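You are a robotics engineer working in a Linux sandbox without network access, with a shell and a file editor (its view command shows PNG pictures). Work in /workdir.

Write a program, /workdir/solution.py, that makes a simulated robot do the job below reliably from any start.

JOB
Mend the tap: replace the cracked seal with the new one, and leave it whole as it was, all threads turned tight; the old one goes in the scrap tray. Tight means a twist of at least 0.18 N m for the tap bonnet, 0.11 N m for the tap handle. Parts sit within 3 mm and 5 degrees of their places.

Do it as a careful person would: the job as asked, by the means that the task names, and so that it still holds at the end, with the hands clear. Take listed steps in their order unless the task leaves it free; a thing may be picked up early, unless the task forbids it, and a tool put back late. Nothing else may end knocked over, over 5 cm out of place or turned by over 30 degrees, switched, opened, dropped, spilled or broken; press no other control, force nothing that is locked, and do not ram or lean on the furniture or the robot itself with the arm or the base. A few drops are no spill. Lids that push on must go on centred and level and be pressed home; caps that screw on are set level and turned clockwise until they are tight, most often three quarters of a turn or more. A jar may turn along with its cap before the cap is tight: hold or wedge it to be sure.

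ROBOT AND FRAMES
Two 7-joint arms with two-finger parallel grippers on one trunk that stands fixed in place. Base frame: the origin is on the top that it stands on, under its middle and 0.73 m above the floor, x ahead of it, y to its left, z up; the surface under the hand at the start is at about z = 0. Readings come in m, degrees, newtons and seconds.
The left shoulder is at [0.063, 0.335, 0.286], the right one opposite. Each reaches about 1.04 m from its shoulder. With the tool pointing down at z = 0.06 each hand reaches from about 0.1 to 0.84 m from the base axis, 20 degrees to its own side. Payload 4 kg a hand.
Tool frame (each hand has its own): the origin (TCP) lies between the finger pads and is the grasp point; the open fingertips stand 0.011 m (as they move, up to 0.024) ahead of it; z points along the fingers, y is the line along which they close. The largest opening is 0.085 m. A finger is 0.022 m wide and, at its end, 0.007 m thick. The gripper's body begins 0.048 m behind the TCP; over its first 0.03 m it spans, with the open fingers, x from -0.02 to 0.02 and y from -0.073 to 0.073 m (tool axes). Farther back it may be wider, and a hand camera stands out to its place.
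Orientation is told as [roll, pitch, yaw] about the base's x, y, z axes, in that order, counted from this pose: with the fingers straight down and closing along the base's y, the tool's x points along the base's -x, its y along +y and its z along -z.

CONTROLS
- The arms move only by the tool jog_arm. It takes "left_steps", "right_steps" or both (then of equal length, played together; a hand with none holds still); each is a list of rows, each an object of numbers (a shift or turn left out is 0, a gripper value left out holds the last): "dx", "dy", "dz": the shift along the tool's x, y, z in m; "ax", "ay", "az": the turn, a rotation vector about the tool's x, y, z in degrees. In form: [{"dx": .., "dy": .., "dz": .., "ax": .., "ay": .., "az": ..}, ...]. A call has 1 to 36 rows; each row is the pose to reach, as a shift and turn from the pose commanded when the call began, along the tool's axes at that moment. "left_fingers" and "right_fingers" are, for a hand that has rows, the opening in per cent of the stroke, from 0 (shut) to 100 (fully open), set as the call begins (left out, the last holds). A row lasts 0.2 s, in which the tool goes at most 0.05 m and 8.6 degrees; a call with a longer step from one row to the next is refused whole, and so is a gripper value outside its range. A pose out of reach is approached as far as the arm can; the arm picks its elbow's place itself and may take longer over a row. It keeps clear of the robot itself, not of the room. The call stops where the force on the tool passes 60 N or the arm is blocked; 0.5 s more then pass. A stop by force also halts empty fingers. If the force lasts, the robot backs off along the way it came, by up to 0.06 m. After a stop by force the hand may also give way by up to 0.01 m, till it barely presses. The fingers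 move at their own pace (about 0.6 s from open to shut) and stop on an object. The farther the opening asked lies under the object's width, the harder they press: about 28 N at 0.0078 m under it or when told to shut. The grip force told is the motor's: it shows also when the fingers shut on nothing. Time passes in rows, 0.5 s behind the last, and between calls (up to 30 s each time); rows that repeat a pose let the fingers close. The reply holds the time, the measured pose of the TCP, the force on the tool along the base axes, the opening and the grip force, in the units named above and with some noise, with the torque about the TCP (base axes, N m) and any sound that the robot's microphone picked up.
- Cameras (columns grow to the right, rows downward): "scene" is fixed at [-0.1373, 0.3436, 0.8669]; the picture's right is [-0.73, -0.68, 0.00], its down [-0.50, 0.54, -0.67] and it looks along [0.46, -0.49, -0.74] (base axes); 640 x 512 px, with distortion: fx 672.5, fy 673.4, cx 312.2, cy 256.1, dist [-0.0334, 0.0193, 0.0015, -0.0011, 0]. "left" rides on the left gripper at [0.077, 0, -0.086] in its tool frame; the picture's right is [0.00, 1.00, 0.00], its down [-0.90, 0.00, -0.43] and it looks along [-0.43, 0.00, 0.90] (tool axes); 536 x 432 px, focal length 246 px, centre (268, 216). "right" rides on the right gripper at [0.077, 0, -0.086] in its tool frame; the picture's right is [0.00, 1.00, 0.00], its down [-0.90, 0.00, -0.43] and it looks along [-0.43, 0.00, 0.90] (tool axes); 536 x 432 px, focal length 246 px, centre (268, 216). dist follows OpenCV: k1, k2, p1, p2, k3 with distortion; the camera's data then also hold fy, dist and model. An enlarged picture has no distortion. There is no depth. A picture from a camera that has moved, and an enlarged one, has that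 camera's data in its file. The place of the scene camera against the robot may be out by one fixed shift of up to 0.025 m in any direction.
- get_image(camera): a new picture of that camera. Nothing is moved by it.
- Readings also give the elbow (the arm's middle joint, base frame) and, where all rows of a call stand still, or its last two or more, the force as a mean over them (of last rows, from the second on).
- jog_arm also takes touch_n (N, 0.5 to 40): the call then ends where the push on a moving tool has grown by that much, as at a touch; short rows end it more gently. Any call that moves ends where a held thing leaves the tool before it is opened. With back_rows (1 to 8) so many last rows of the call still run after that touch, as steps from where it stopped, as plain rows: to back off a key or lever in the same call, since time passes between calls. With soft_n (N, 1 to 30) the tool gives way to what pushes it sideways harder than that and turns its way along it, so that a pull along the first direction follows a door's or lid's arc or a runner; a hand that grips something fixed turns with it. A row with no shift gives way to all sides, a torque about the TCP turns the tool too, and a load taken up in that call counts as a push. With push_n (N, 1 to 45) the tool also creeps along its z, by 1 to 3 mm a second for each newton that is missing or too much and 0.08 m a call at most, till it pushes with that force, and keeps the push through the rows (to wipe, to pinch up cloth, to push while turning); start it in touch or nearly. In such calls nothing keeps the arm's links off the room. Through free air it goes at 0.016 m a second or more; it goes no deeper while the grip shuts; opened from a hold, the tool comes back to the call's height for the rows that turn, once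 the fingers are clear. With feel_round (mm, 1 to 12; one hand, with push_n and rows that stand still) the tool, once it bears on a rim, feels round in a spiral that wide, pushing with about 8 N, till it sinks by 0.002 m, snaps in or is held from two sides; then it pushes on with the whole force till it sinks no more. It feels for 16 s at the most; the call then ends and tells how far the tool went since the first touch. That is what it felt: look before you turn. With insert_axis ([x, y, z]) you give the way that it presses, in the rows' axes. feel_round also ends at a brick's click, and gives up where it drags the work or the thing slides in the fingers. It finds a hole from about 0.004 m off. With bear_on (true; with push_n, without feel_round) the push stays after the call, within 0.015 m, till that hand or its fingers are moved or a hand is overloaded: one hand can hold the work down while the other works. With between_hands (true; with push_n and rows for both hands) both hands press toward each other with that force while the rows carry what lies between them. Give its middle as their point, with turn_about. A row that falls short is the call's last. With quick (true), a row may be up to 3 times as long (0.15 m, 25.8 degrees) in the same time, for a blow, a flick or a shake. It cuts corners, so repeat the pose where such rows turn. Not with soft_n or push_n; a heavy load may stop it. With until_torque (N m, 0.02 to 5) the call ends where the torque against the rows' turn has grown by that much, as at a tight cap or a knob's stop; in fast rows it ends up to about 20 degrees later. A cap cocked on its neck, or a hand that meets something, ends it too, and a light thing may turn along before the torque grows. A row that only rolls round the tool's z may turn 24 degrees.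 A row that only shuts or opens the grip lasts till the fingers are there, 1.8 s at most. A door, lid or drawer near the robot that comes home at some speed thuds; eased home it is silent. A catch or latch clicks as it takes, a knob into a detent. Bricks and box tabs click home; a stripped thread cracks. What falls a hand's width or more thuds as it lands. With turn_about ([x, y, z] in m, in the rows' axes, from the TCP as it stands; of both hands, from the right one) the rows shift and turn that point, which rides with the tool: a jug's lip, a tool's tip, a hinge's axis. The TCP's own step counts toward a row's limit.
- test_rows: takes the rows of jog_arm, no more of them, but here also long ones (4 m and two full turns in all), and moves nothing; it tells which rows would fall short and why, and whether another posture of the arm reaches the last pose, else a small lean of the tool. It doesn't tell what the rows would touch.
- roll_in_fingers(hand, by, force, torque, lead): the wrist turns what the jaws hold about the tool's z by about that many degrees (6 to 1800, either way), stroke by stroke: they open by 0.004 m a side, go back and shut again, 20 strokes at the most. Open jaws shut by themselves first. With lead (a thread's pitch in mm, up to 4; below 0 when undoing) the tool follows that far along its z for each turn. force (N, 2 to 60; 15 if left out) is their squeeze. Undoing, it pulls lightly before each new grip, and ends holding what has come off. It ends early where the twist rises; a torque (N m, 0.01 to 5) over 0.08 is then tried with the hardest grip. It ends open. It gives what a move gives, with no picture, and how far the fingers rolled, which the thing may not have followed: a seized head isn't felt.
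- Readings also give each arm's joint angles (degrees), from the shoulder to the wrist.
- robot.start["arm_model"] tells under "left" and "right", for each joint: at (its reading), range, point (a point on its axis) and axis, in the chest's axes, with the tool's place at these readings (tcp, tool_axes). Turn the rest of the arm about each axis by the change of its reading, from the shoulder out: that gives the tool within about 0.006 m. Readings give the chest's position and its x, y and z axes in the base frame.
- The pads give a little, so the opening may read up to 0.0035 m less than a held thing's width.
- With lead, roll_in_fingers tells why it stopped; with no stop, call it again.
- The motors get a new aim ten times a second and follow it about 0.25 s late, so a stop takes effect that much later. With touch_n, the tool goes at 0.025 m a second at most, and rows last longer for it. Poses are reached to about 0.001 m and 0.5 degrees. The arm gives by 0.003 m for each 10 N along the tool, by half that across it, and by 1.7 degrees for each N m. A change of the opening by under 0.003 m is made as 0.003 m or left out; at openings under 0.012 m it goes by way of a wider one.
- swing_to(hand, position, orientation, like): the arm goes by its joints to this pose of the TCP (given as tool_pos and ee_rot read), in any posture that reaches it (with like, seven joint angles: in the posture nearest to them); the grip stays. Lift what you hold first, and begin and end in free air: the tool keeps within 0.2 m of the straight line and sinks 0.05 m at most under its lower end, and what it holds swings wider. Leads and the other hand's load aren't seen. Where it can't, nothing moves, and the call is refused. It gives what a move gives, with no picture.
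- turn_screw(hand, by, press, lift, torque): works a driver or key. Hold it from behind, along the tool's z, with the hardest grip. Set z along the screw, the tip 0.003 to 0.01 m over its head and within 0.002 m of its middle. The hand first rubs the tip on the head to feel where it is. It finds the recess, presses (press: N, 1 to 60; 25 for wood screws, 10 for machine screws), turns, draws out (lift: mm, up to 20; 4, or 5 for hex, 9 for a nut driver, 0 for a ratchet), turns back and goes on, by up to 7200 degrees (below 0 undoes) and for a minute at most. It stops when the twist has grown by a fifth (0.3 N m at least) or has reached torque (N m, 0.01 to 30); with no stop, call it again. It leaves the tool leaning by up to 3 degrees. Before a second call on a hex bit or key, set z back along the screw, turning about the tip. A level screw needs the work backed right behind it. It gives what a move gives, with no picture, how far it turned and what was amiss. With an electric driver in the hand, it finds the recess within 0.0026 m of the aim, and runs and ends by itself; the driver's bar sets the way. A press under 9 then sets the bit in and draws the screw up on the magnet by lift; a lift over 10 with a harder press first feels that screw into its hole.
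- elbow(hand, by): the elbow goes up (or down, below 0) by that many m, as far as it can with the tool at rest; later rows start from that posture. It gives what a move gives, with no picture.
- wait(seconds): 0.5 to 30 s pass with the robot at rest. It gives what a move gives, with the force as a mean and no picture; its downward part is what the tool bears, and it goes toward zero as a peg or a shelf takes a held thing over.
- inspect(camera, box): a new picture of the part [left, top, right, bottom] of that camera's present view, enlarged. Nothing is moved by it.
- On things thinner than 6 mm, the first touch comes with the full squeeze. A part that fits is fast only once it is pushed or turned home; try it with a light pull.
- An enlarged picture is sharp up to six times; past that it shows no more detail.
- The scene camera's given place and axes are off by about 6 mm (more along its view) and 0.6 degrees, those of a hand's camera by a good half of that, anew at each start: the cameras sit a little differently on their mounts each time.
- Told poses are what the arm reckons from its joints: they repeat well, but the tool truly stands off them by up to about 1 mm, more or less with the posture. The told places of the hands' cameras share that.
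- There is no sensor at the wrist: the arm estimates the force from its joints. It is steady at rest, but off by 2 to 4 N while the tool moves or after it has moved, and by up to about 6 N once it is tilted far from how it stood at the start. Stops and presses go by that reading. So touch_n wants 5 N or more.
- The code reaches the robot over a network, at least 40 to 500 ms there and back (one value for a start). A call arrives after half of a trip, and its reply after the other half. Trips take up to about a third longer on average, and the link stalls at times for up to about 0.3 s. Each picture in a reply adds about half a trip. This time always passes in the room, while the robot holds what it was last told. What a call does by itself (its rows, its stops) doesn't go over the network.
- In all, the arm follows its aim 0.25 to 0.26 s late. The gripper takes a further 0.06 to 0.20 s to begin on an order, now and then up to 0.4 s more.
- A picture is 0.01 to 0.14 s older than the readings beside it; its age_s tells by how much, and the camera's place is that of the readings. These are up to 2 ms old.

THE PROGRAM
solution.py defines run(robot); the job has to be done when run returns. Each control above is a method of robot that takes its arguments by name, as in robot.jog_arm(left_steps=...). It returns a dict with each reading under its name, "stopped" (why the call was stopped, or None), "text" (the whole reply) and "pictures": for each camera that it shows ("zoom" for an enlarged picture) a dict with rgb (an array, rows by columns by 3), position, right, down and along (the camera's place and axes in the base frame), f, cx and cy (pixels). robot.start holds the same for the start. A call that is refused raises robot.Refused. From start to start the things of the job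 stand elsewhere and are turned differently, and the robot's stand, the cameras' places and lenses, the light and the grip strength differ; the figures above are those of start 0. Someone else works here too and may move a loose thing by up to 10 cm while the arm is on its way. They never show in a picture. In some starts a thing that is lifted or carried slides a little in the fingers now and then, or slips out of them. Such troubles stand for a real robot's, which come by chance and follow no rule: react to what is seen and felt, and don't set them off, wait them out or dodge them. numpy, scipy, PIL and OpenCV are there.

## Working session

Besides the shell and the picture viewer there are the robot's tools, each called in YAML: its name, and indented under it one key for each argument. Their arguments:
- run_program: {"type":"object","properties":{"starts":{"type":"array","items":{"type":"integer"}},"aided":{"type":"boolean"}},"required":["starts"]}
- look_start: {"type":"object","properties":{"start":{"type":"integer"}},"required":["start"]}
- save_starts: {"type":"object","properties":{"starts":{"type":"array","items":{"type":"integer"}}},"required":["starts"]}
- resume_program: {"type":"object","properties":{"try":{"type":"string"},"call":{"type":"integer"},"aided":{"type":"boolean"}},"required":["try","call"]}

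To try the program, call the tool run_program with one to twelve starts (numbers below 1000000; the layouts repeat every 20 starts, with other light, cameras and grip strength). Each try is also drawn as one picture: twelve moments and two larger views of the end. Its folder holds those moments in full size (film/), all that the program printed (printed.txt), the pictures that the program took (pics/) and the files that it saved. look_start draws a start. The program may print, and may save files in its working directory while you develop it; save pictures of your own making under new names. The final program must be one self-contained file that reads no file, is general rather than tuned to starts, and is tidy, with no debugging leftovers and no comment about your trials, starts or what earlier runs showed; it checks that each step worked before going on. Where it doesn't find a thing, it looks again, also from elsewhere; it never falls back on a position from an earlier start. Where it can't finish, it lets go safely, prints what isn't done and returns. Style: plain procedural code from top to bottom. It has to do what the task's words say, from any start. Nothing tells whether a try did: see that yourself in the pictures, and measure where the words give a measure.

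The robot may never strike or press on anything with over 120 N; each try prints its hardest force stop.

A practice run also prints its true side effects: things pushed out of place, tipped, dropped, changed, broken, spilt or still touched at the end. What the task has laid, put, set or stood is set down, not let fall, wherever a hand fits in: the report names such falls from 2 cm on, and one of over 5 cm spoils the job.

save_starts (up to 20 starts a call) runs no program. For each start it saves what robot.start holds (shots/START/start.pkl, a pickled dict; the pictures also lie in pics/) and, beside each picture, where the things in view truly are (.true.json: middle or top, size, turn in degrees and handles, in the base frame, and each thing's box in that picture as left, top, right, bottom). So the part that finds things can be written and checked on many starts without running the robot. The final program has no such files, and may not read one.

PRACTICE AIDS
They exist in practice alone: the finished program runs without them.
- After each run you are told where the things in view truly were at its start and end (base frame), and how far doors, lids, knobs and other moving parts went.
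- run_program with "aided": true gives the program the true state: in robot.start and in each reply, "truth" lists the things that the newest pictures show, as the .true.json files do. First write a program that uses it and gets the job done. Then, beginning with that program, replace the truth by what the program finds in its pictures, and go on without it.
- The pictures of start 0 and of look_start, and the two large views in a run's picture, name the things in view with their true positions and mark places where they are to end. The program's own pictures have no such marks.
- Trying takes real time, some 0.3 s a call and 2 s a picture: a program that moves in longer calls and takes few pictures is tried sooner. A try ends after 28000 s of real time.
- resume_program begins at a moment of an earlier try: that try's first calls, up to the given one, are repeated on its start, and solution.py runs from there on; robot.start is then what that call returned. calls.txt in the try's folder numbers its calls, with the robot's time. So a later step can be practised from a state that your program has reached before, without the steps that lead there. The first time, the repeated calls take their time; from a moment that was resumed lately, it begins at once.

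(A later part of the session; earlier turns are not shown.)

View /workdir/runs/058_start182/film.png

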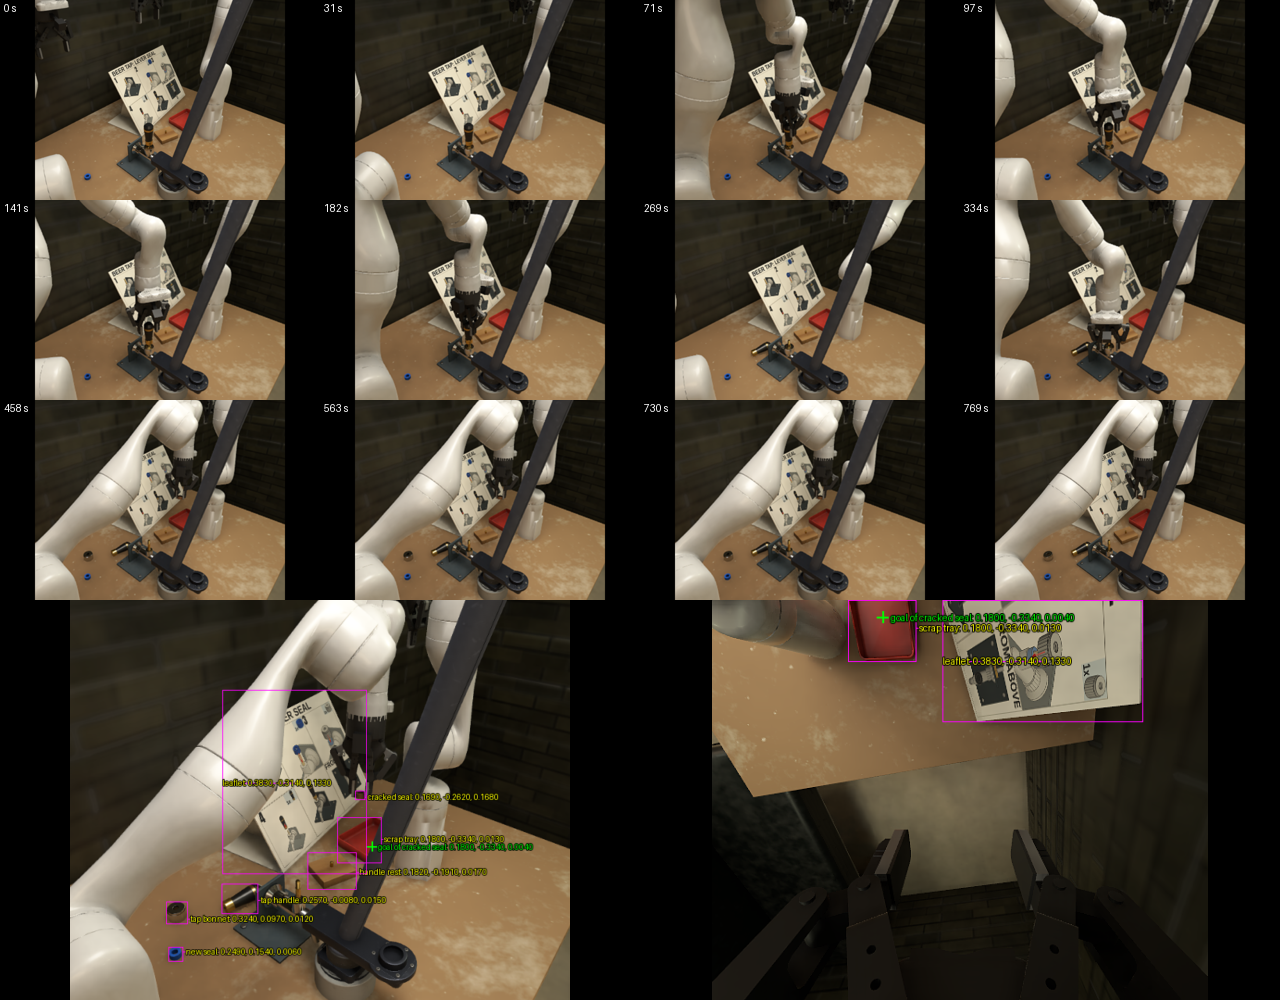

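```bash
cd /workdir/w; wc -l p_head.py v_core.py v_plan.py p_move.py p_job.py d_hooks.py; cat build.sh; cat p_move.py
```

```text
   66 p_head.py
  259 v_core.py
  188 v_plan.py
  384 p_move.py
  682 p_job.py
   91 d_hooks.py
 1670 total
cd /workdir/w
cat p_head.py v_core.py > all.py; printf '\n\n' >> all.py; cat v_plan.py p_move.py p_job.py >> all.py
if [ "$1" = final ]; then cp all.py ../solution.py; else cat all.py d_hooks.py $2 > ../solution.py; fi
python3 lint.py; python3 -c "import ast;ast.parse(open('/workdir/solution.py').read())"


# ---------------------------------------------------------------- moving an arm

def axes_of(pose):
    return Rotation.from_euler('xyz', pose[3:], degrees=True).as_matrix() @ np.diag([-1.0, 1.0, -1.0])


def raised(pose, by):
    return pose + [0, 0, by, 0, 0, 0]


def backed(pose, by):
    """The pose drawn back along the fingers."""
    return np.r_[pose[:3] - by * axes_of(pose)[:, 2], pose[3:]]


def reading(hand, name):
    return np.array(state['readings'][f'{hand}_{name}'])


def measured(hand):
    return np.r_[reading(hand, 'tool_pos'), reading(hand, 'ee_rot')]


def rows_to(hand, poses):
    start = state['aim'][hand]
    axes, rows = axes_of(start), []
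    for pose in poses:
        turn = Rotation.from_matrix(axes.T @ axes_of(pose)).as_rotvec(degrees=True)
        rows.append(dict(zip(('dx', 'dy', 'dz', 'ax', 'ay', 'az'), map(float, np.r_[(pose - start)[:3] @ axes, turn]))))
    return {f'{hand}_steps': rows}


def jog(hand, poses, opening=None, bound=False, **options):
    """Play these poses as rows; True unless the call was stopped. bound: the tool holds on to something fixed."""
    if opening is not None:
        options[f'{hand}_fingers'] = float(np.clip(opening / 0.085 * 100, 0, 100))
    state['readings'] = state['robot'].jog_arm(**rows_to(hand, poses), **options)
    stopped, miss = state['readings']['stopped'], measured(hand) - poses[-1]
    if stopped or np.linalg.norm(miss[:3]) > (0.006 if bound else 0.0015) or max(abs(miss[3:])) > 3:
        state['aim'][hand] = measured(hand)
    else:
        state['aim'][hand] = poses[-1] + (0 if bound else 0.25) * miss
    if state['held'] and reading(state['hand'], 'finger_force') < 1.5:
        part, state['held'] = state['held'][0], None
        world['last seen'][part['name']] = measured(state['hand'])[:3]
        raise Setback(f"the {part['name']} has slipped out of the fingers")
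    return not stopped


def straight(start, end, pace=0.04, turn=7.5):
    angle = np.linalg.norm(end[3:] - start[3:])
    count = int(max(1, np.ceil(np.linalg.norm(end[:3] - start[:3]) / pace), np.ceil(angle / turn)))
    return list(np.linspace(start, end, count + 1)[1:])


def path_by(corners, pace=0.04):
    return [pose for a, b in zip(corners, corners[1:]) if max(abs(a - b)) > 1e-6 for pose in straight(a, b, pace)]


def glide(hand, poses, opening=None, **options):
    """Play a path of any length; True unless it was stopped. A leaning hand draws the elbow down, so lift it often."""
    start = state['aim'][hand]
    leaning = max(abs(start[4]), abs(poses[-1][4])) > 25 and 'touch_n' not in options
    chunk = 4 if leaning else 18 if abs(poses[-1][5] - start[5]) > 150 else 32
    for k in range(0, len(poses), chunk):
        rows = straight(state['aim'][hand], poses[k], 0.045, 8) + poses[k + 1:k + chunk]
        if not jog(hand, rows, opening if k == 0 else None, **options):
            return False
        if leaning and reading(hand, 'elbow')[2] < min(0.48, arm_points(hand, state['aim'][hand])[0][2] - 0.02):
            state['readings'] = state['robot'].elbow(hand=hand, by=0.2)
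    return True


def feel_to(hand, pose, force=9, pace=0.005):
    """Go slowly toward a pose; True if nothing was touched on the way."""
    return glide(hand, straight(state['aim'][hand], pose, pace), touch_n=force)


def is_at(hand, pose):
    miss = measured(hand) - pose
    return np.linalg.norm(miss[:3]) < 0.003 and max(abs(miss[3:])) < 2


def go(hand, *waypoints, opening=None):
    """Go through free air by these poses, and make sure of the last one."""
    for _ in range(3):
        whole = glide(hand, path_by([state['aim'][hand], *waypoints]) + [waypoints[-1]], opening)
        if is_at(hand, waypoints[-1]):
            return
        if not whole:
            break
        waypoints = waypoints[-1:]
    raise Setback(f'the {hand} arm did not get to where it was sent')


def set_fingers(hand, opening):
    jog(hand, [state['aim'][hand]], opening, bound=True)


# ---------------------------------------------------------------- room for the hand

def same_place(a, b):
    return b is not None and np.linalg.norm(a[:2] - b[:2]) < 0.009


def height_map(without=None):
    """How high things stand on each cell of the table, leaving out the stud and the parts at one place."""
    heights = np.maximum(world['clutter'], world['leaflet'])
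    tap, tray = world['tap'], world['tray']
    layers = [(box_cells(tap, -0.021, 0.1, 0.07), 0.0047), (box_cells(tap, -0.06, 0.115, 0.014), 0.075),
              (box_cells(tap, 0.045, 0.07, 0.028), 0.085), (box_cells(tap, 0.066, 0.078, 0.045), 0.106),
              (box_cells(tray, -0.066, 0.066, 0.051) & ~box_cells(tray, -0.062, 0.062, 0.047), 0.026),
              (box_cells(tray, -0.066, 0.066, 0.051), TRAY_FLOOR), (MAST_CELLS, 0.108), (ARM_CELLS, 0.34)]
    if not same_place(tap, without):
        layers.append((round_cells(tap, 0.017), STUD_TOP))
    for part, centre, axis in world['parts'].values():
        if not same_place(centre, without):
            layers += [(round_cells(centre + k * part['height'] * axis, part['width'] / 2),
                        centre[2] + resting_height(part, -axis)) for k in (-0.35, 0, 0.35)]
    for cells, height in layers:
        heights[cells] = np.maximum(heights[cells], height)
    return heights


def obstacles(without=None):
    """The tops of the things that stand on the table, as a thinned list of points."""
    heights = cv2.dilate(height_map(without), np.ones((3, 3), np.uint8))[1::3, 1::3]
    return (CELLS[1::3, 1::3] + heights[..., None] * UP)[heights > 0.006]


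def hand_balls(opening):
    """The hand as balls (x, y, z, radius) in tool axes."""
    balls = [(0, 0, z, 0.047) for z in (-0.11, -0.16, -0.21, -0.26, -0.31)]
    for side in (1, -1):
        pad = opening / 2 + 0.004
        balls += [(x, side * pad, z, 0.005) for x in (-0.007, 0.007) for z in (0.019, 0.005)]
        balls += [(0, side * (pad + 0.009), -0.008, 0.015), (0, side * (pad / 2 + 0.031), -0.035, 0.018),
                  (0, side * 0.044, -0.068, 0.024), (0.085, side * 0.01, -0.097, 0.028)]
    return np.array(balls)


def placed(balls, pose):
    return np.c_[pose[:3] + balls[:, :3] @ axes_of(pose).T, balls[:, 3]]


def clearance(balls, tops):
    """The least gap between these balls and the things on the table, up to 0.05."""
    near = tops[np.linalg.norm(tops[:, :2] - balls[:, :2].mean(0), axis=1) < 0.28]
    gaps = balls[:, None, :3] - near
    gaps[..., 2] = np.maximum(gaps[..., 2], 0)
    return min(0.05, (np.linalg.norm(gaps, axis=2) - balls[:, 3:]).min(initial=1))


def arm_points(hand, pose):
    """Elbow and wrist of an arm that holds this pose with its elbow up."""
    wrist = pose[:3] - 0.3125 * axes_of(pose)[:, 2]
    out = wrist - SHOULDER * [1, SIDE[hand], 1]
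    reach = np.linalg.norm(out)
    slope = np.arcsin(out[2] / reach) - np.arccos(np.clip((reach ** 2 - 0.0783) / (0.6286 * reach), -1, 1))
    return wrist - 0.3143 * (np.cos(slope) * unit(out * [1, 1, 0]) + np.sin(slope) * UP), wrist


def wrist_reach(hand, pose):
    return np.linalg.norm(arm_points(hand, pose)[1] - SHOULDER * [1, SIDE[hand], 1])


def bearing(hand, place):
    """The yaw at which the hand's camera would point at its own shoulder: the wrist's end of travel."""
    return np.degrees(np.arctan2(place[1] - SIDE[hand] * SHOULDER[1], place[0] - SHOULDER[0]))


def easy_yaw(hand, place, wish=0.0):
    return np.clip(wish, *np.sort(bearing(hand, place) + SIDE[hand] * np.array([50, 250])))


def strain(hand, pose):
    """How awkward a pose is for this arm: under 1 is comfortable."""
    axes, (elbow, wrist) = axes_of(pose), arm_points(hand, pose)
    reach, camera = wrist_reach(hand, pose), pose[:3] + axes @ [0.085, 0, -0.097]
    cramped = max(0, 0.29 - reach) + max(0, reach - 0.68) + 10 * max(0, 0.04 - camera[2])
    cramped += max(0, 0.15 - np.linalg.norm((camera - SHOULDER * [1, -SIDE[hand], 1])[:2]))
    cramped += 2 * max(0, min(-pose[0], 0.05 - SIDE[hand] * pose[1]))  # across and behind the trunk
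    bend = np.degrees(np.arccos(axes[:, 2] @ unit(wrist - elbow)))
    twisted = abs(pose[5] - easy_yaw(hand, wrist, pose[5])) / 2 + max(0, bend - 105)
    return (cramped / 0.016) ** 2 + (twisted / 5) ** 2 + (pose[4] / 22) ** 2 + abs(pose[5]) / 150


def awkwardness(hand, pose, opening, tops):
    """The arm's strain at a pose, plus how hemmed in the hand is there."""
    cost, balls = strain(hand, pose), placed(hand_balls(opening), pose)
    forearm = np.c_[np.linspace(*arm_points(hand, pose), 5), np.full(5, 0.07)]
    before = placed(hand_balls(opening), backed(pose, 0.05))
    if (cost > TOO_AWKWARD or max(np.r_[balls, before, forearm] @ [1, 0, 0, 1]) > world['wall']
            or clearance(before, tops) < 0.006 or clearance(forearm, tops[tops[:, 2] < 0.3]) < 0):
        return np.inf
    crowding = ((0.05 - clearance(balls, tops)) / 0.036) ** 8
    return cost + 30 * crowding / (30 + crowding)


def round_the_robot(a, b, depth=2):
    """The waypoints that it takes between two poses to pass in front of the trunk and the arms' bases."""
    for post, berth in POSTS if depth else ():
        out = np.linspace(a, b, 21)[:, :2] - post
        radii = np.linalg.norm(out, axis=1)
        if radii.min() < min(berth, radii[0], radii[-1]) - 0.015:
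            angle = np.arctan2(out[[0, -1], 1], out[[0, -1], 0]).mean()
            via = np.r_[post + (berth + 0.02) * np.array([np.cos(angle), np.sin(angle)]), (a + b)[2:] / 2]
            return round_the_robot(a, via, depth - 1) + [via] + round_the_robot(via, b, depth - 1)
    return []


def upright(pose):
    """The pose with little lean left, unless it is so near the robot that it needs its lean."""
    near = any(np.linalg.norm(pose[:2] - post) < berth - 0.04 for post, berth in POSTS)
    return pose if near else np.r_[pose[:4], np.clip(pose[4], -12, 12), pose[5]]


def room_at(hand, pose, balls, tops):
    """How far a hand is from the things on the table, from grazing the table, and from its own shoulder."""
    balls = placed(balls, pose)
    return min(clearance(balls, tops), min(balls[:, 2] - balls[:, 3]) + 0.01, wrist_reach(hand, pose) - 0.235)


def route(hand, goal):
    """Waypoints to a pose: up as far as needed, across with the hand nearly upright, and straight down.

    A held part is taken round a tall thing rather than high over it.
    """
    start, balls, tops = state['aim'][hand], hand_balls(float(reading(hand, 'width'))), obstacles()
    if state['held']:
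        part, centre, axis = state['held']
        balls = np.vstack([balls] + [[*(centre + axis * k * part['height'] / 2), part['width'] / 2] for k in (-0.7, 0.7)])
    if np.linalg.norm((goal - start)[:2]) < 0.012 and max(abs(goal - start)[3:]) < 12:
        return [goal]
    tops, options = tops[tops[:, 2] < 0.3], []
    aside = np.r_[unit(np.cross((goal - start)[:3] + [1e-6, 0, 0], UP)), 0, 0, 0]
    for level in np.arange(min(start[2], goal[2]), 0.37, 0.02).tolist() + [0.37]:
        ends = [raised(pose, max(0, level - pose[2])) for pose in (start, goal)]
        first, last = map(upright, ends)
        bends = [(first + last) / 2 + by * aside for by in (0.06, -0.06, 0.12, -0.12) if state['held'] and level > 0.2]
        bends = [[bend] for bend in bends if bend[0] > 0.15 and strain(hand, bend) < 5
                 and not round_the_robot(first, bend) + round_the_robot(bend, last)]
        for via in [round_the_robot(first, last)] + bends:
            corners = [ends[0], first, *via, last, ends[1]]
            gap = min(room_at(hand, pose, balls, tops) for pose in corners[:1] + path_by(corners, 0.02))
            if gap > 0.022:
                return corners + [goal]
            options.append((gap, -level, corners))
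    return max(options, key=lambda option: option[:2])[2] + [goal]


def travel(hand, goal, opening=None):
    go(hand, *route(hand, goal), opening=opening)


def park(hand):
    """Take an arm to its own side, with the elbow straight up; one that has wound itself up gets there by its joints."""
    robot, pose = state['robot'], np.array([0.28, 0.55 * SIDE[hand], 0.42, 0, 0, 100 * SIDE[hand]])
    if not is_at(hand, pose):
        try:
            travel(hand, pose)
        except Setback:
            go(hand, raised(state['aim'][hand], max(0, 0.3 - state['aim'][hand][2])))
    if not is_at(hand, pose) or reading(hand, 'elbow')[2] < 0.69:
        try:
            state['readings'] = robot.swing_to(hand=hand, position=pose[:3].tolist(), orientation=pose[3:].tolist(),
                                               like=PARKED)
        except robot.Refused:
            state['readings'] = robot.elbow(hand=hand, by=0.2)
        state['aim'][hand] = measured(hand)


def work_with(hand):
    """Make this the working hand, with the other one out of its way."""
    park('left' if hand == 'right' else 'right')
    state['hand'] = hand


def working_hand_first():
    return sorted(SIDE, key=lambda hand: hand != state['hand'])


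def first_in_reach(options):
    """Hand and last pose of the least costly of the options (cost, hand, poses) that its arm can follow."""
    for cost, hand, poses in sorted(options, key=lambda option: option[0])[:40]:
        if cost < np.inf:
            work_with(hand)
            text = state['robot'].test_rows(**rows_to(hand, route(hand, poses[0]) + poses[1:]))['text']
            if 'fall short' not in text:
                return hand, poses[-1]
            state['failed'].append((hand, poses[-1]))
    raise Setback('neither arm has a clear way to the place')


def hover(hands, place, height, yaw, opening, leans=(0,)):
    """Bring one of these hands over a place on the table, pointing at it and turned about so; gives the hand."""
    tops, options = obstacles(), []
    for turn in YAWS:
        for lean in leans:
            for higher in (0, 0.06):
                pose = backed(np.r_[place[:2], 0, 0, lean, turn], height + higher)
                options += [(awkwardness(hand, pose, opening, tops) + abs(turn - yaw) / 40 + abs(lean) / 10
                             + 50 * higher + 2 * (hand != state['hand']), hand, [pose]) for hand in hands]
    hand, pose = first_in_reach(options)
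    travel(hand, pose, opening)
    return hand


# ---------------------------------------------------------------- looking

def with_tool(hand, pic):
    pose = measured(hand)
    return remounted(dict(pic, tool=(pose[:3], axes_of(pose)), opening=float(reading(hand, 'width'))), state['mount'][hand])


def wide_view(hand):
    pic = with_tool(hand, state['robot'].get_image(camera=hand)['pictures'][hand])
    origin, axes = pic['tool']
    state['camera'][hand] = dict(pic, position=(pic['position'] - origin) @ axes,
                                 **{name: pic[name] @ axes for name in ('right', 'down', 'along')})
    return pic


def close_view(hand, centre, radius):
    """An enlarged picture of a ball of that radius round a point."""
    camera, pose = state['camera'][hand], measured(hand)
    point = (centre - pose[:3]) @ axes_of(pose)
    size = np.array(camera['rgb'].shape[1::-1])
    share = np.clip(2 * camera['f'] * radius / max((point - camera['position']) @ camera['along'], 0.01) / size[1], 0.18, 1)
    corner = np.clip(project(camera, point) - share * size / 2, 0, (1 - share) * size)
    box = [int(v) for v in (*corner, *np.minimum(corner + share * size, size))]
    return with_tool(hand, state['robot'].inspect(camera=hand, box=box)['pictures']['zoom'])


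def calibrate(hand):
    """Find the true place of a hand's camera, with the table for a background to the fingers."""
    for yaw in (0, 60, -60, 120, -120):
        hover([hand], (max(world['tap'][0], 0.27), world['tap'][1]), 0.27, yaw, 0.05)
        wide_view(hand)
        pose = measured(hand)
        mount, match = fit_mount(close_view(hand, pose[:3] - 0.004 * axes_of(pose)[:, 2], 0.033))
        if match > 0.8:
            state['mount'][hand] = mount
            return
    raise Setback(f'the {hand} camera gives no clear picture of its fingers')


def view_of(hand, part, centre, margin):
    return close_view(hand, centre, np.hypot(part['height'], part['width']) / 2 + margin + 0.004)


def see_part(hand, part, centre, axis, radius):
    """Note and give the centre and axis of a part that should be within this radius of that centre."""
    centre, axis, match = find_near(view_of(hand, part, centre, radius), part, [(centre, axis)], radius)
    if match < 0.45:
        world['parts'].pop(part['name'], None)
        raise Setback(f"the {part['name']} is not where it should be")
    world['parts'][part['name']] = (part, centre, axis)
    world['last seen'][part['name']] = centre
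    return centre, axis


def height_on_stud(hand, part, rise, least_match):
    """How far over its seat the part is seen on the stud, up to about `rise`; None if it is not seen there."""
    seat = on_stud(part['seat'])
    centre, _, match = find_on_stud(view_of(hand, part, seat + rise / 2 * UP, rise / 2 + 0.004), part, seat, rise)
    if match < least_match:
        return None
    world['parts'][part['name']] = (part, on_stud(max(centre[2], seat[2])), UP)
    return centre[2] - seat[2]


def see_held(hand):
    """Measure how the held part sits in the fingers; True if it sits as it was thought to."""
    part, centre, axis = state['held']
    seen, along, match = find_in_fingers(view_of(hand, part, held_centre(measured(hand)), 0.004), part, centre, axis)
    seen[1] = 0  # the jaws centre what they hold
    if match > 0.45:
        state['held'] = (part, seen, along)
    return match <= 0.45 or np.linalg.norm(seen - centre) < 0.001 and along @ axis > np.cos(np.radians(2))
```

```bash
cd /workdir/w; cat p_head.py; cat d_hooks.py; cat e56.py
```

```text
"""Mend the tap: handle and bonnet off, cracked seal into the scrap tray, new seal on, all screwed tight again.

Lengths are in metres unless marked. A pose is [x, y, z, roll, pitch, yaw] of a tool, angles in degrees;
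its pitch is called the lean. One arm works at a time while the other waits at its side.
"""
import cv2
import numpy as np
from scipy.optimize import least_squares
from scipy.spatial.transform import Rotation

UP = np.array([0.0, 0.0, 1.0])
SIDE = {'left': 1, 'right': -1}
SHOULDER = np.array([0.063, 0.335, 0.286])
POSTS = [((0, 0), 0.14), ((0.063, 0.335), 0.2), ((0.063, -0.335), 0.2)]  # trunk and arm bases, with a berth for each
PARKED = [-45, 0, 0, 86, 0, 94, 125]  # joint angles of a waiting arm
YAWS = range(-150, 151, 15)
LEANS = (-35, -20, -10, 0, 10, 20, 35, 45, 55)
TOO_AWKWARD = 40
STUD_TOP = 0.127
TRAY_FLOOR = 0.004
STROKE = 120  # degrees of one turn of the wrist on a thread
TIGHT = 0.23  # N m that a thread has to bear

# The table top as a map of square cells.
CELL = 0.002
CELLS = np.stack(np.meshgrid(np.arange(-0.16, 0.78, CELL), np.arange(-0.56, 0.6, CELL), 0.0, indexing='ij'), -1)[:, :, 0]
WORK_AREA = (CELLS[..., 0] > -0.06) & (CELLS[..., 0] < 0.56) & (abs(CELLS[..., 1] - 0.02) < 0.48)
MAST_CELLS = (abs(CELLS[..., 0] + 0.02) < 0.09) & (abs(CELLS[..., 1]) < 0.034) | (np.linalg.norm(CELLS, axis=2) < 0.05)
ARM_CELLS = np.hypot(CELLS[..., 0] - SHOULDER[0], abs(CELLS[..., 1]) - SHOULDER[1]) < 0.048
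ROBOT_CELLS = MAST_CELLS | ARM_CELLS

# Edges of a finger pad as its camera sees them: both ends (mm, y from the pad's face), points, brighter side.
PAD_EDGES = [((8, 0.2, 21.45), (-8, 0.2, 21.45), 12, -1), ((-11.2, 0.2, 19), (-11.2, 0.2, -12), 20, -1),
             ((10.9, 5.5, 17.75), (10.9, 2.5, 17.75), 6, -1), ((10.9, 6.8, -12), (10.9, 6.8, 10), 10, 1),
             ((10.9, 1.7, 17), (10.9, 1.7, -12), 12, 1), ((10.9, 3, -16.2), (10.9, 6.5, -16.2), 8, 1),
             ((-11.2, 0.8, -16.1), (-11.2, 3, -16.1), 5, -1)]

# The round parts. profile, rims, flanks and bore are (radius, height) in mm; seat is the height of the centre on
# the whole tap; the pads shut to `shut` and hold `grip` above the centre, `depth` ahead of the tool's origin.
# The seals have no thread (no turns), are soft, and are the same either way up.
HANDLE = dict(name='handle', width=0.0305, height=0.079, taper=0.058, seat=0.1535, pitch=0.00125, turns=6,
              shut=0.0185, grip=0.0245, depth=0.0, bore=[(0, 0), (0, 79)],
              profile=[(12, 0), (12, 17), (11.2, 18), (15.5, 59), (15.5, 72), (10, 79)],
              rims=[(12, 0), (12, 17), (15.7, 59), (15.8, 66), (15.5, 72), (10, 79)],
              flanks=[((12, 1), (12, 16), 5), ((11.4, 20), (15.3, 57), 14)])
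HANDLE_FOOT = dict(HANDLE, width=0.024, shut=0.016, grip=-0.031)  # the same part, taken by its other end
BONNET = dict(name='bonnet', width=0.034, height=0.023, taper=0.0, seat=0.0895, pitch=0.0015, turns=3,
              shut=0.022, grip=0.0, depth=0.016, bore=[(12.6, 0), (12.4, 20), (5.4, 21), (5.4, 23)],
              profile=[(17.1, 0), (17.1, 19), (16.3, 22), (15.6, 23)],
              rims=[(17, 0), (13, 0), (17.1, 18.9), (15.55, 23), (5.6, 22.9)], flanks=[((17, 1), (17, 18), 6)])
NEW_SEAL = dict(name='new seal', width=0.0207, height=0.011, taper=0.0, seat=0.0915, pitch=0.0, turns=0,
                shut=0.017, grip=0.0, depth=0.021, bore=[(5.2, 0), (5.2, 11)],
                profile=[(9.7, 0), (10.5, 0.7), (10.5, 10.3), (9.7, 11)],
                rims=[(6.3, 0), (5.2, 1), (10.5, 0.7), (10.5, 10.3), (5.2, 10), (6.3, 11)],
                flanks=[((10.5, 1), (10.5, 10), 4)])
OLD_SEAL = dict(NEW_SEAL, name='cracked seal')
PARTS = (HANDLE, BONNET, OLD_SEAL, NEW_SEAL)

state = {}  # the robot, its last readings, the commanded poses, the cameras, the working hand, what it holds
world = {}  # where things were last seen


class Setback(Exception):
    """Something did not go as planned."""




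# ---------------------------------------------------------------- DEV HOOKS
import pickle as _pk, time as _tm, traceback as _tb, sys as _sys
_log = open('log.txt', 'w'); _D = dict(n=0, truth=None, calls=0, pic=None, fit=None)
def _f(v, k=1, d=1): return np.round(np.asarray(v, float) * k, d).tolist()
def _say(*a):
    print('%6.1f #%d' % (state['readings'].get('t', 0) if 'readings' in state else 0, _D['calls']), *a, file=_log); _log.flush()
_NAMES = {'handle': 'tap handle', 'bonnet': 'tap bonnet'}
def _true(name):
    for t in _D['truth'] or []:
        if t['name'] == _NAMES.get(name, name): return t
class _Robot:
    def __init__(s, r): s.r = r; s.Refused = r.Refused; s.start = r.start
    def __getattr__(s, k):
        def call(**kw):
            try: r = getattr(s.r, k)(**kw)
            except Exception as e: _say('REFUSED', k, e); raise
            finally: _D['calls'] += 1
            if k in ('inspect', 'get_image'): _D['truth'] = r.get('truth')
            if k == 'test_rows' and 'fall short' in r['text']: _say('  test', r['text'][:130])
            if k in ('elbow', 'swing_to'): _say('  ', k, kw['hand'], _f(r[kw['hand'] + '_elbow'], 1, 2), _f(r[kw['hand'] + '_tool_pos'], 1000), r[kw['hand'] + '_joint angles'], r['stopped'] or '')
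            if k == 'jog_arm':
                h = 'left' if 'left_steps' in kw else 'right'
                extra = [l for l in r['text'].split('\n') if not l.startswith(('left', 'right', 'head', 'chest', 't:', 'stopped', 'hardest', 'stops so'))]
                _say('  jog', h[0], next(f.name[:9] for f in _tb.extract_stack()[::-1] if f.name not in ('call','jog','glide','<genexpr>','go','g')), len(kw[h + '_steps']), _f(r[h + '_tool_pos'], 1000), r[h + '_ee_rot'], 'F', r[h + '_ft_force'], 'Tz', r[h + '_ft_torque'][2], 'w', _f(r[h + '_width'], 1000), r[h + '_finger_force'], 'el', _f(r[h + '_elbow'][2], 1, 2), (r['stopped'] or '')[:400], extra or '')
                if extra or (r['stopped'] and 'changed by as much' not in r['stopped'] and 'torque grew' not in r['stopped']): print('%.0f' % r['t'], (r['stopped'] or '')[:100], str(extra)[:100])
            return r
        return call
def _plain(pic): return {k: (_plain(v) if k == 'as told' else v) for k, v in pic.items() if isinstance(k, str)}
def _keep(tag, pic, **more):
    _D['n'] += 1; name = '%03d_%s' % (_D['n'], tag.replace(' ', '_'))
    d = _plain(pic); d.update(truth=_D['truth'], **more)
    _pk.dump(d, open(name + '.pkl', 'wb')); return name
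def _wrap(name, after=None):
    f = globals()[name]
    def g(*a, **k):
        if not after: _say(name, [x['name'] if isinstance(x, dict) else x for x in a if isinstance(x, str) or isinstance(x, dict) and 'name' in x])
        before = state.get('held'); r = f(*a, **k)
        if after: after(r, before, *a, **k)
        return r
    globals()[name] = g
def _err(name, c):
    t = _true(name); return (_f(c - t['centre'], 1000), 'tilt', t.get('tilt')) if t else None
def _a_close(r, b, hand, *a): _D['pic'] = r
def _a_wide(r, b, hand): _say('wide', _keep('wide_' + hand, r))
def _a_mount(r, b, pic): _say('cal', 'match %.2f' % r[1], _f(r[0], 1000), _keep('cal', pic))
def _a_near(r, b, pic, part, guesses, radius, leeway=0):
    _say('see', part['name'], 'match %.2f' % r[2], _f(r[0], 1000), _f(r[1], 1, 2), 'moved', _f(r[0] - guesses[0][0], 1000), 'err', _err(part['name'], r[0]), _keep('see_' + part['name'], pic, part=part['name'], guess=(guesses, radius, leeway), fit=r))
def _a_stud(r, b, pic, part, centre, rise):
    _say('stud', part['name'], 'match %.2f' % r[2], 'over seat', _f(r[0] - centre, 1000), 'err', _err(part['name'], r[0]), _keep('stud_' + part['name'], pic, part=part['name'], guess=(centre, rise), fit=r))
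def _a_held(r, b, pic, part, centre, axis):
    _say('held', part['name'], 'match %.2f' % r[2], _f(r[0], 1000), _f(np.degrees(r[1][:2])), 'was', _f(centre, 1000), _f(np.degrees(axis[:2])), 'err', _err(part['name'], pic['tool'][0] + pic['tool'][1] @ r[0]), _keep('held_' + part['name'], pic, part=part['name'], guess=(centre, axis), fit=r))
def _a_study(r, b, hand): _dump('world.pkl'); _say('tap', hand, _f(world['tap'][:2], 1000), _f(np.degrees(world['tap'][2])), _keep('tap_' + hand, _D['pic']))
def _a_first(r, b, options): _say('plan', r[0], _f(r[1][:3], 1000, 0), _f(r[1][3:]), 'cost %.1f' % min(o[0] for o in options if o[2][-1] is r[1]))
def _dump(name): _pk.dump(dict(world, **{'first views': [_plain(p) for p in world['first views']]}), open(name, 'wb'))
def _a_survey(r, b): _say('survey', _f(world['tap'], 1, 3), _f(world['tray'], 1, 3), _f(world['parts']['new seal'][1], 1, 3), 'wall', world['wall']); _dump('world.pkl')
def _a_twist(r, b, hand): _say('twist', r)
def _a_tray(r, b, hand, place): _say('in_tray', r, _f(place, 1000))
def _a_peaks(r, b, worth, count, apart): _say('peaks', [(_f(p[:2], 1000, 0), round(float(worth[distances(p) < 0.001].max()), 2)) for p in r])
for _n, _a in (('close_view', _a_close), ('wide_view', _a_wide), ('fit_mount', _a_mount), ('find_near', _a_near), ('find_on_stud', _a_stud), ('find_in_fingers', _a_held), ('study_tap', _a_study), ('first_in_reach', _a_first), ('survey', _a_survey), ('in_tray', _a_tray), ('twist_at_rest', _a_twist), ('peaks', _a_peaks)): _wrap(_n, _a)
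for _n in ('unscrew', 'put_aside', 'pick_up', 'put_on_stud', 'screw_on', 'scrap', 'slip_on', 'look_for', 'identify', 'check_seated', 'free_the_hand', 'find_tray', 'drag_clear'): _wrap(_n)
_print = print
def print(*a, **k):
    if 'file' not in k and a and str(a[0]).startswith(('Setback', 'Not done', 'The tap')): _say('>>>', *a)
    _print(*a, **k)
_attempt = attempt
def attempt(step, *a):
    if 'first views' in world:
        _pk.dump((dict(world, **{'first views': [_plain(p) for p in world['first views']]}), {k: ({h: _plain(c) for h, c in v.items()} if k == 'camera' else v) for k, v in state.items() if k != 'robot'}), open('ck_%d.pkl' % _D['calls'], 'wb'))
    _say('STEP', [x['name'] for x in a])
    return _attempt(step, *a)
def _restore(robot, path):
    w, s = _pk.load(open(path, 'rb')); named = {p['name']: p for p in PARTS}
    world.update(w); state.update(s, robot=_Robot(robot)); _D['calls'] = int(path.split('ck_')[1][:-4])
    if 'wall' not in w or w['clutter'].shape != CELLS.shape[:2]:
        pics, parts = w['first views'], w['parts']; world['leaflet'] = leaflet_heights(leaflet_cells(pics[0]) | leaflet_cells(pics[2])); world['wall'] = far_edge(pics)
        world['parts'] = {p[0]['name']: p for p in w['first places']}; map_clutter(pics); state['failed'] = []
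    if world['leaflet'].dtype == bool: world['leaflet'] = leaflet_heights(world['leaflet'])
    world['first places'] = [(named[p['name']], c, a) for p, c, a in w['first places']]
    world['parts'] = {n: (named[n], c, a) for n, (_, c, a) in w['parts'].items()}
def _rest(k):
    steps = [(take_off, HANDLE), (take_off, BONNET), (scrap, OLD_SEAL), (slip_on, NEW_SEAL), (put_back, BONNET), (put_back, HANDLE)][k:]
    while steps and attempt(*steps[0]): steps.pop(0)
    print('The tap: steps left', len(steps)); withdraw()
_run = run
def run(robot):
    try: _run(_Robot(robot))
    except Exception: _say(_tb.format_exc()); print(_tb.format_exc()[-700:])
    _say('tap', _f(world.get('tap', [0]), 1000))
    _log.close()
def _resume(robot, path):
    _restore(robot, path); state['readings'] = state['robot'].wait(seconds=0.5); state['aim'] = {k: measured(k) for k in SIDE}
def run(robot):
  try:
    _resume(robot, '/workdir/runs/056_start127/ck_343.pkl')
    _rest(5); _say('tap', _f(world['tap'], 1000))
  except Exception: _say(_tb.format_exc()); print(_tb.format_exc()[-900:])
```

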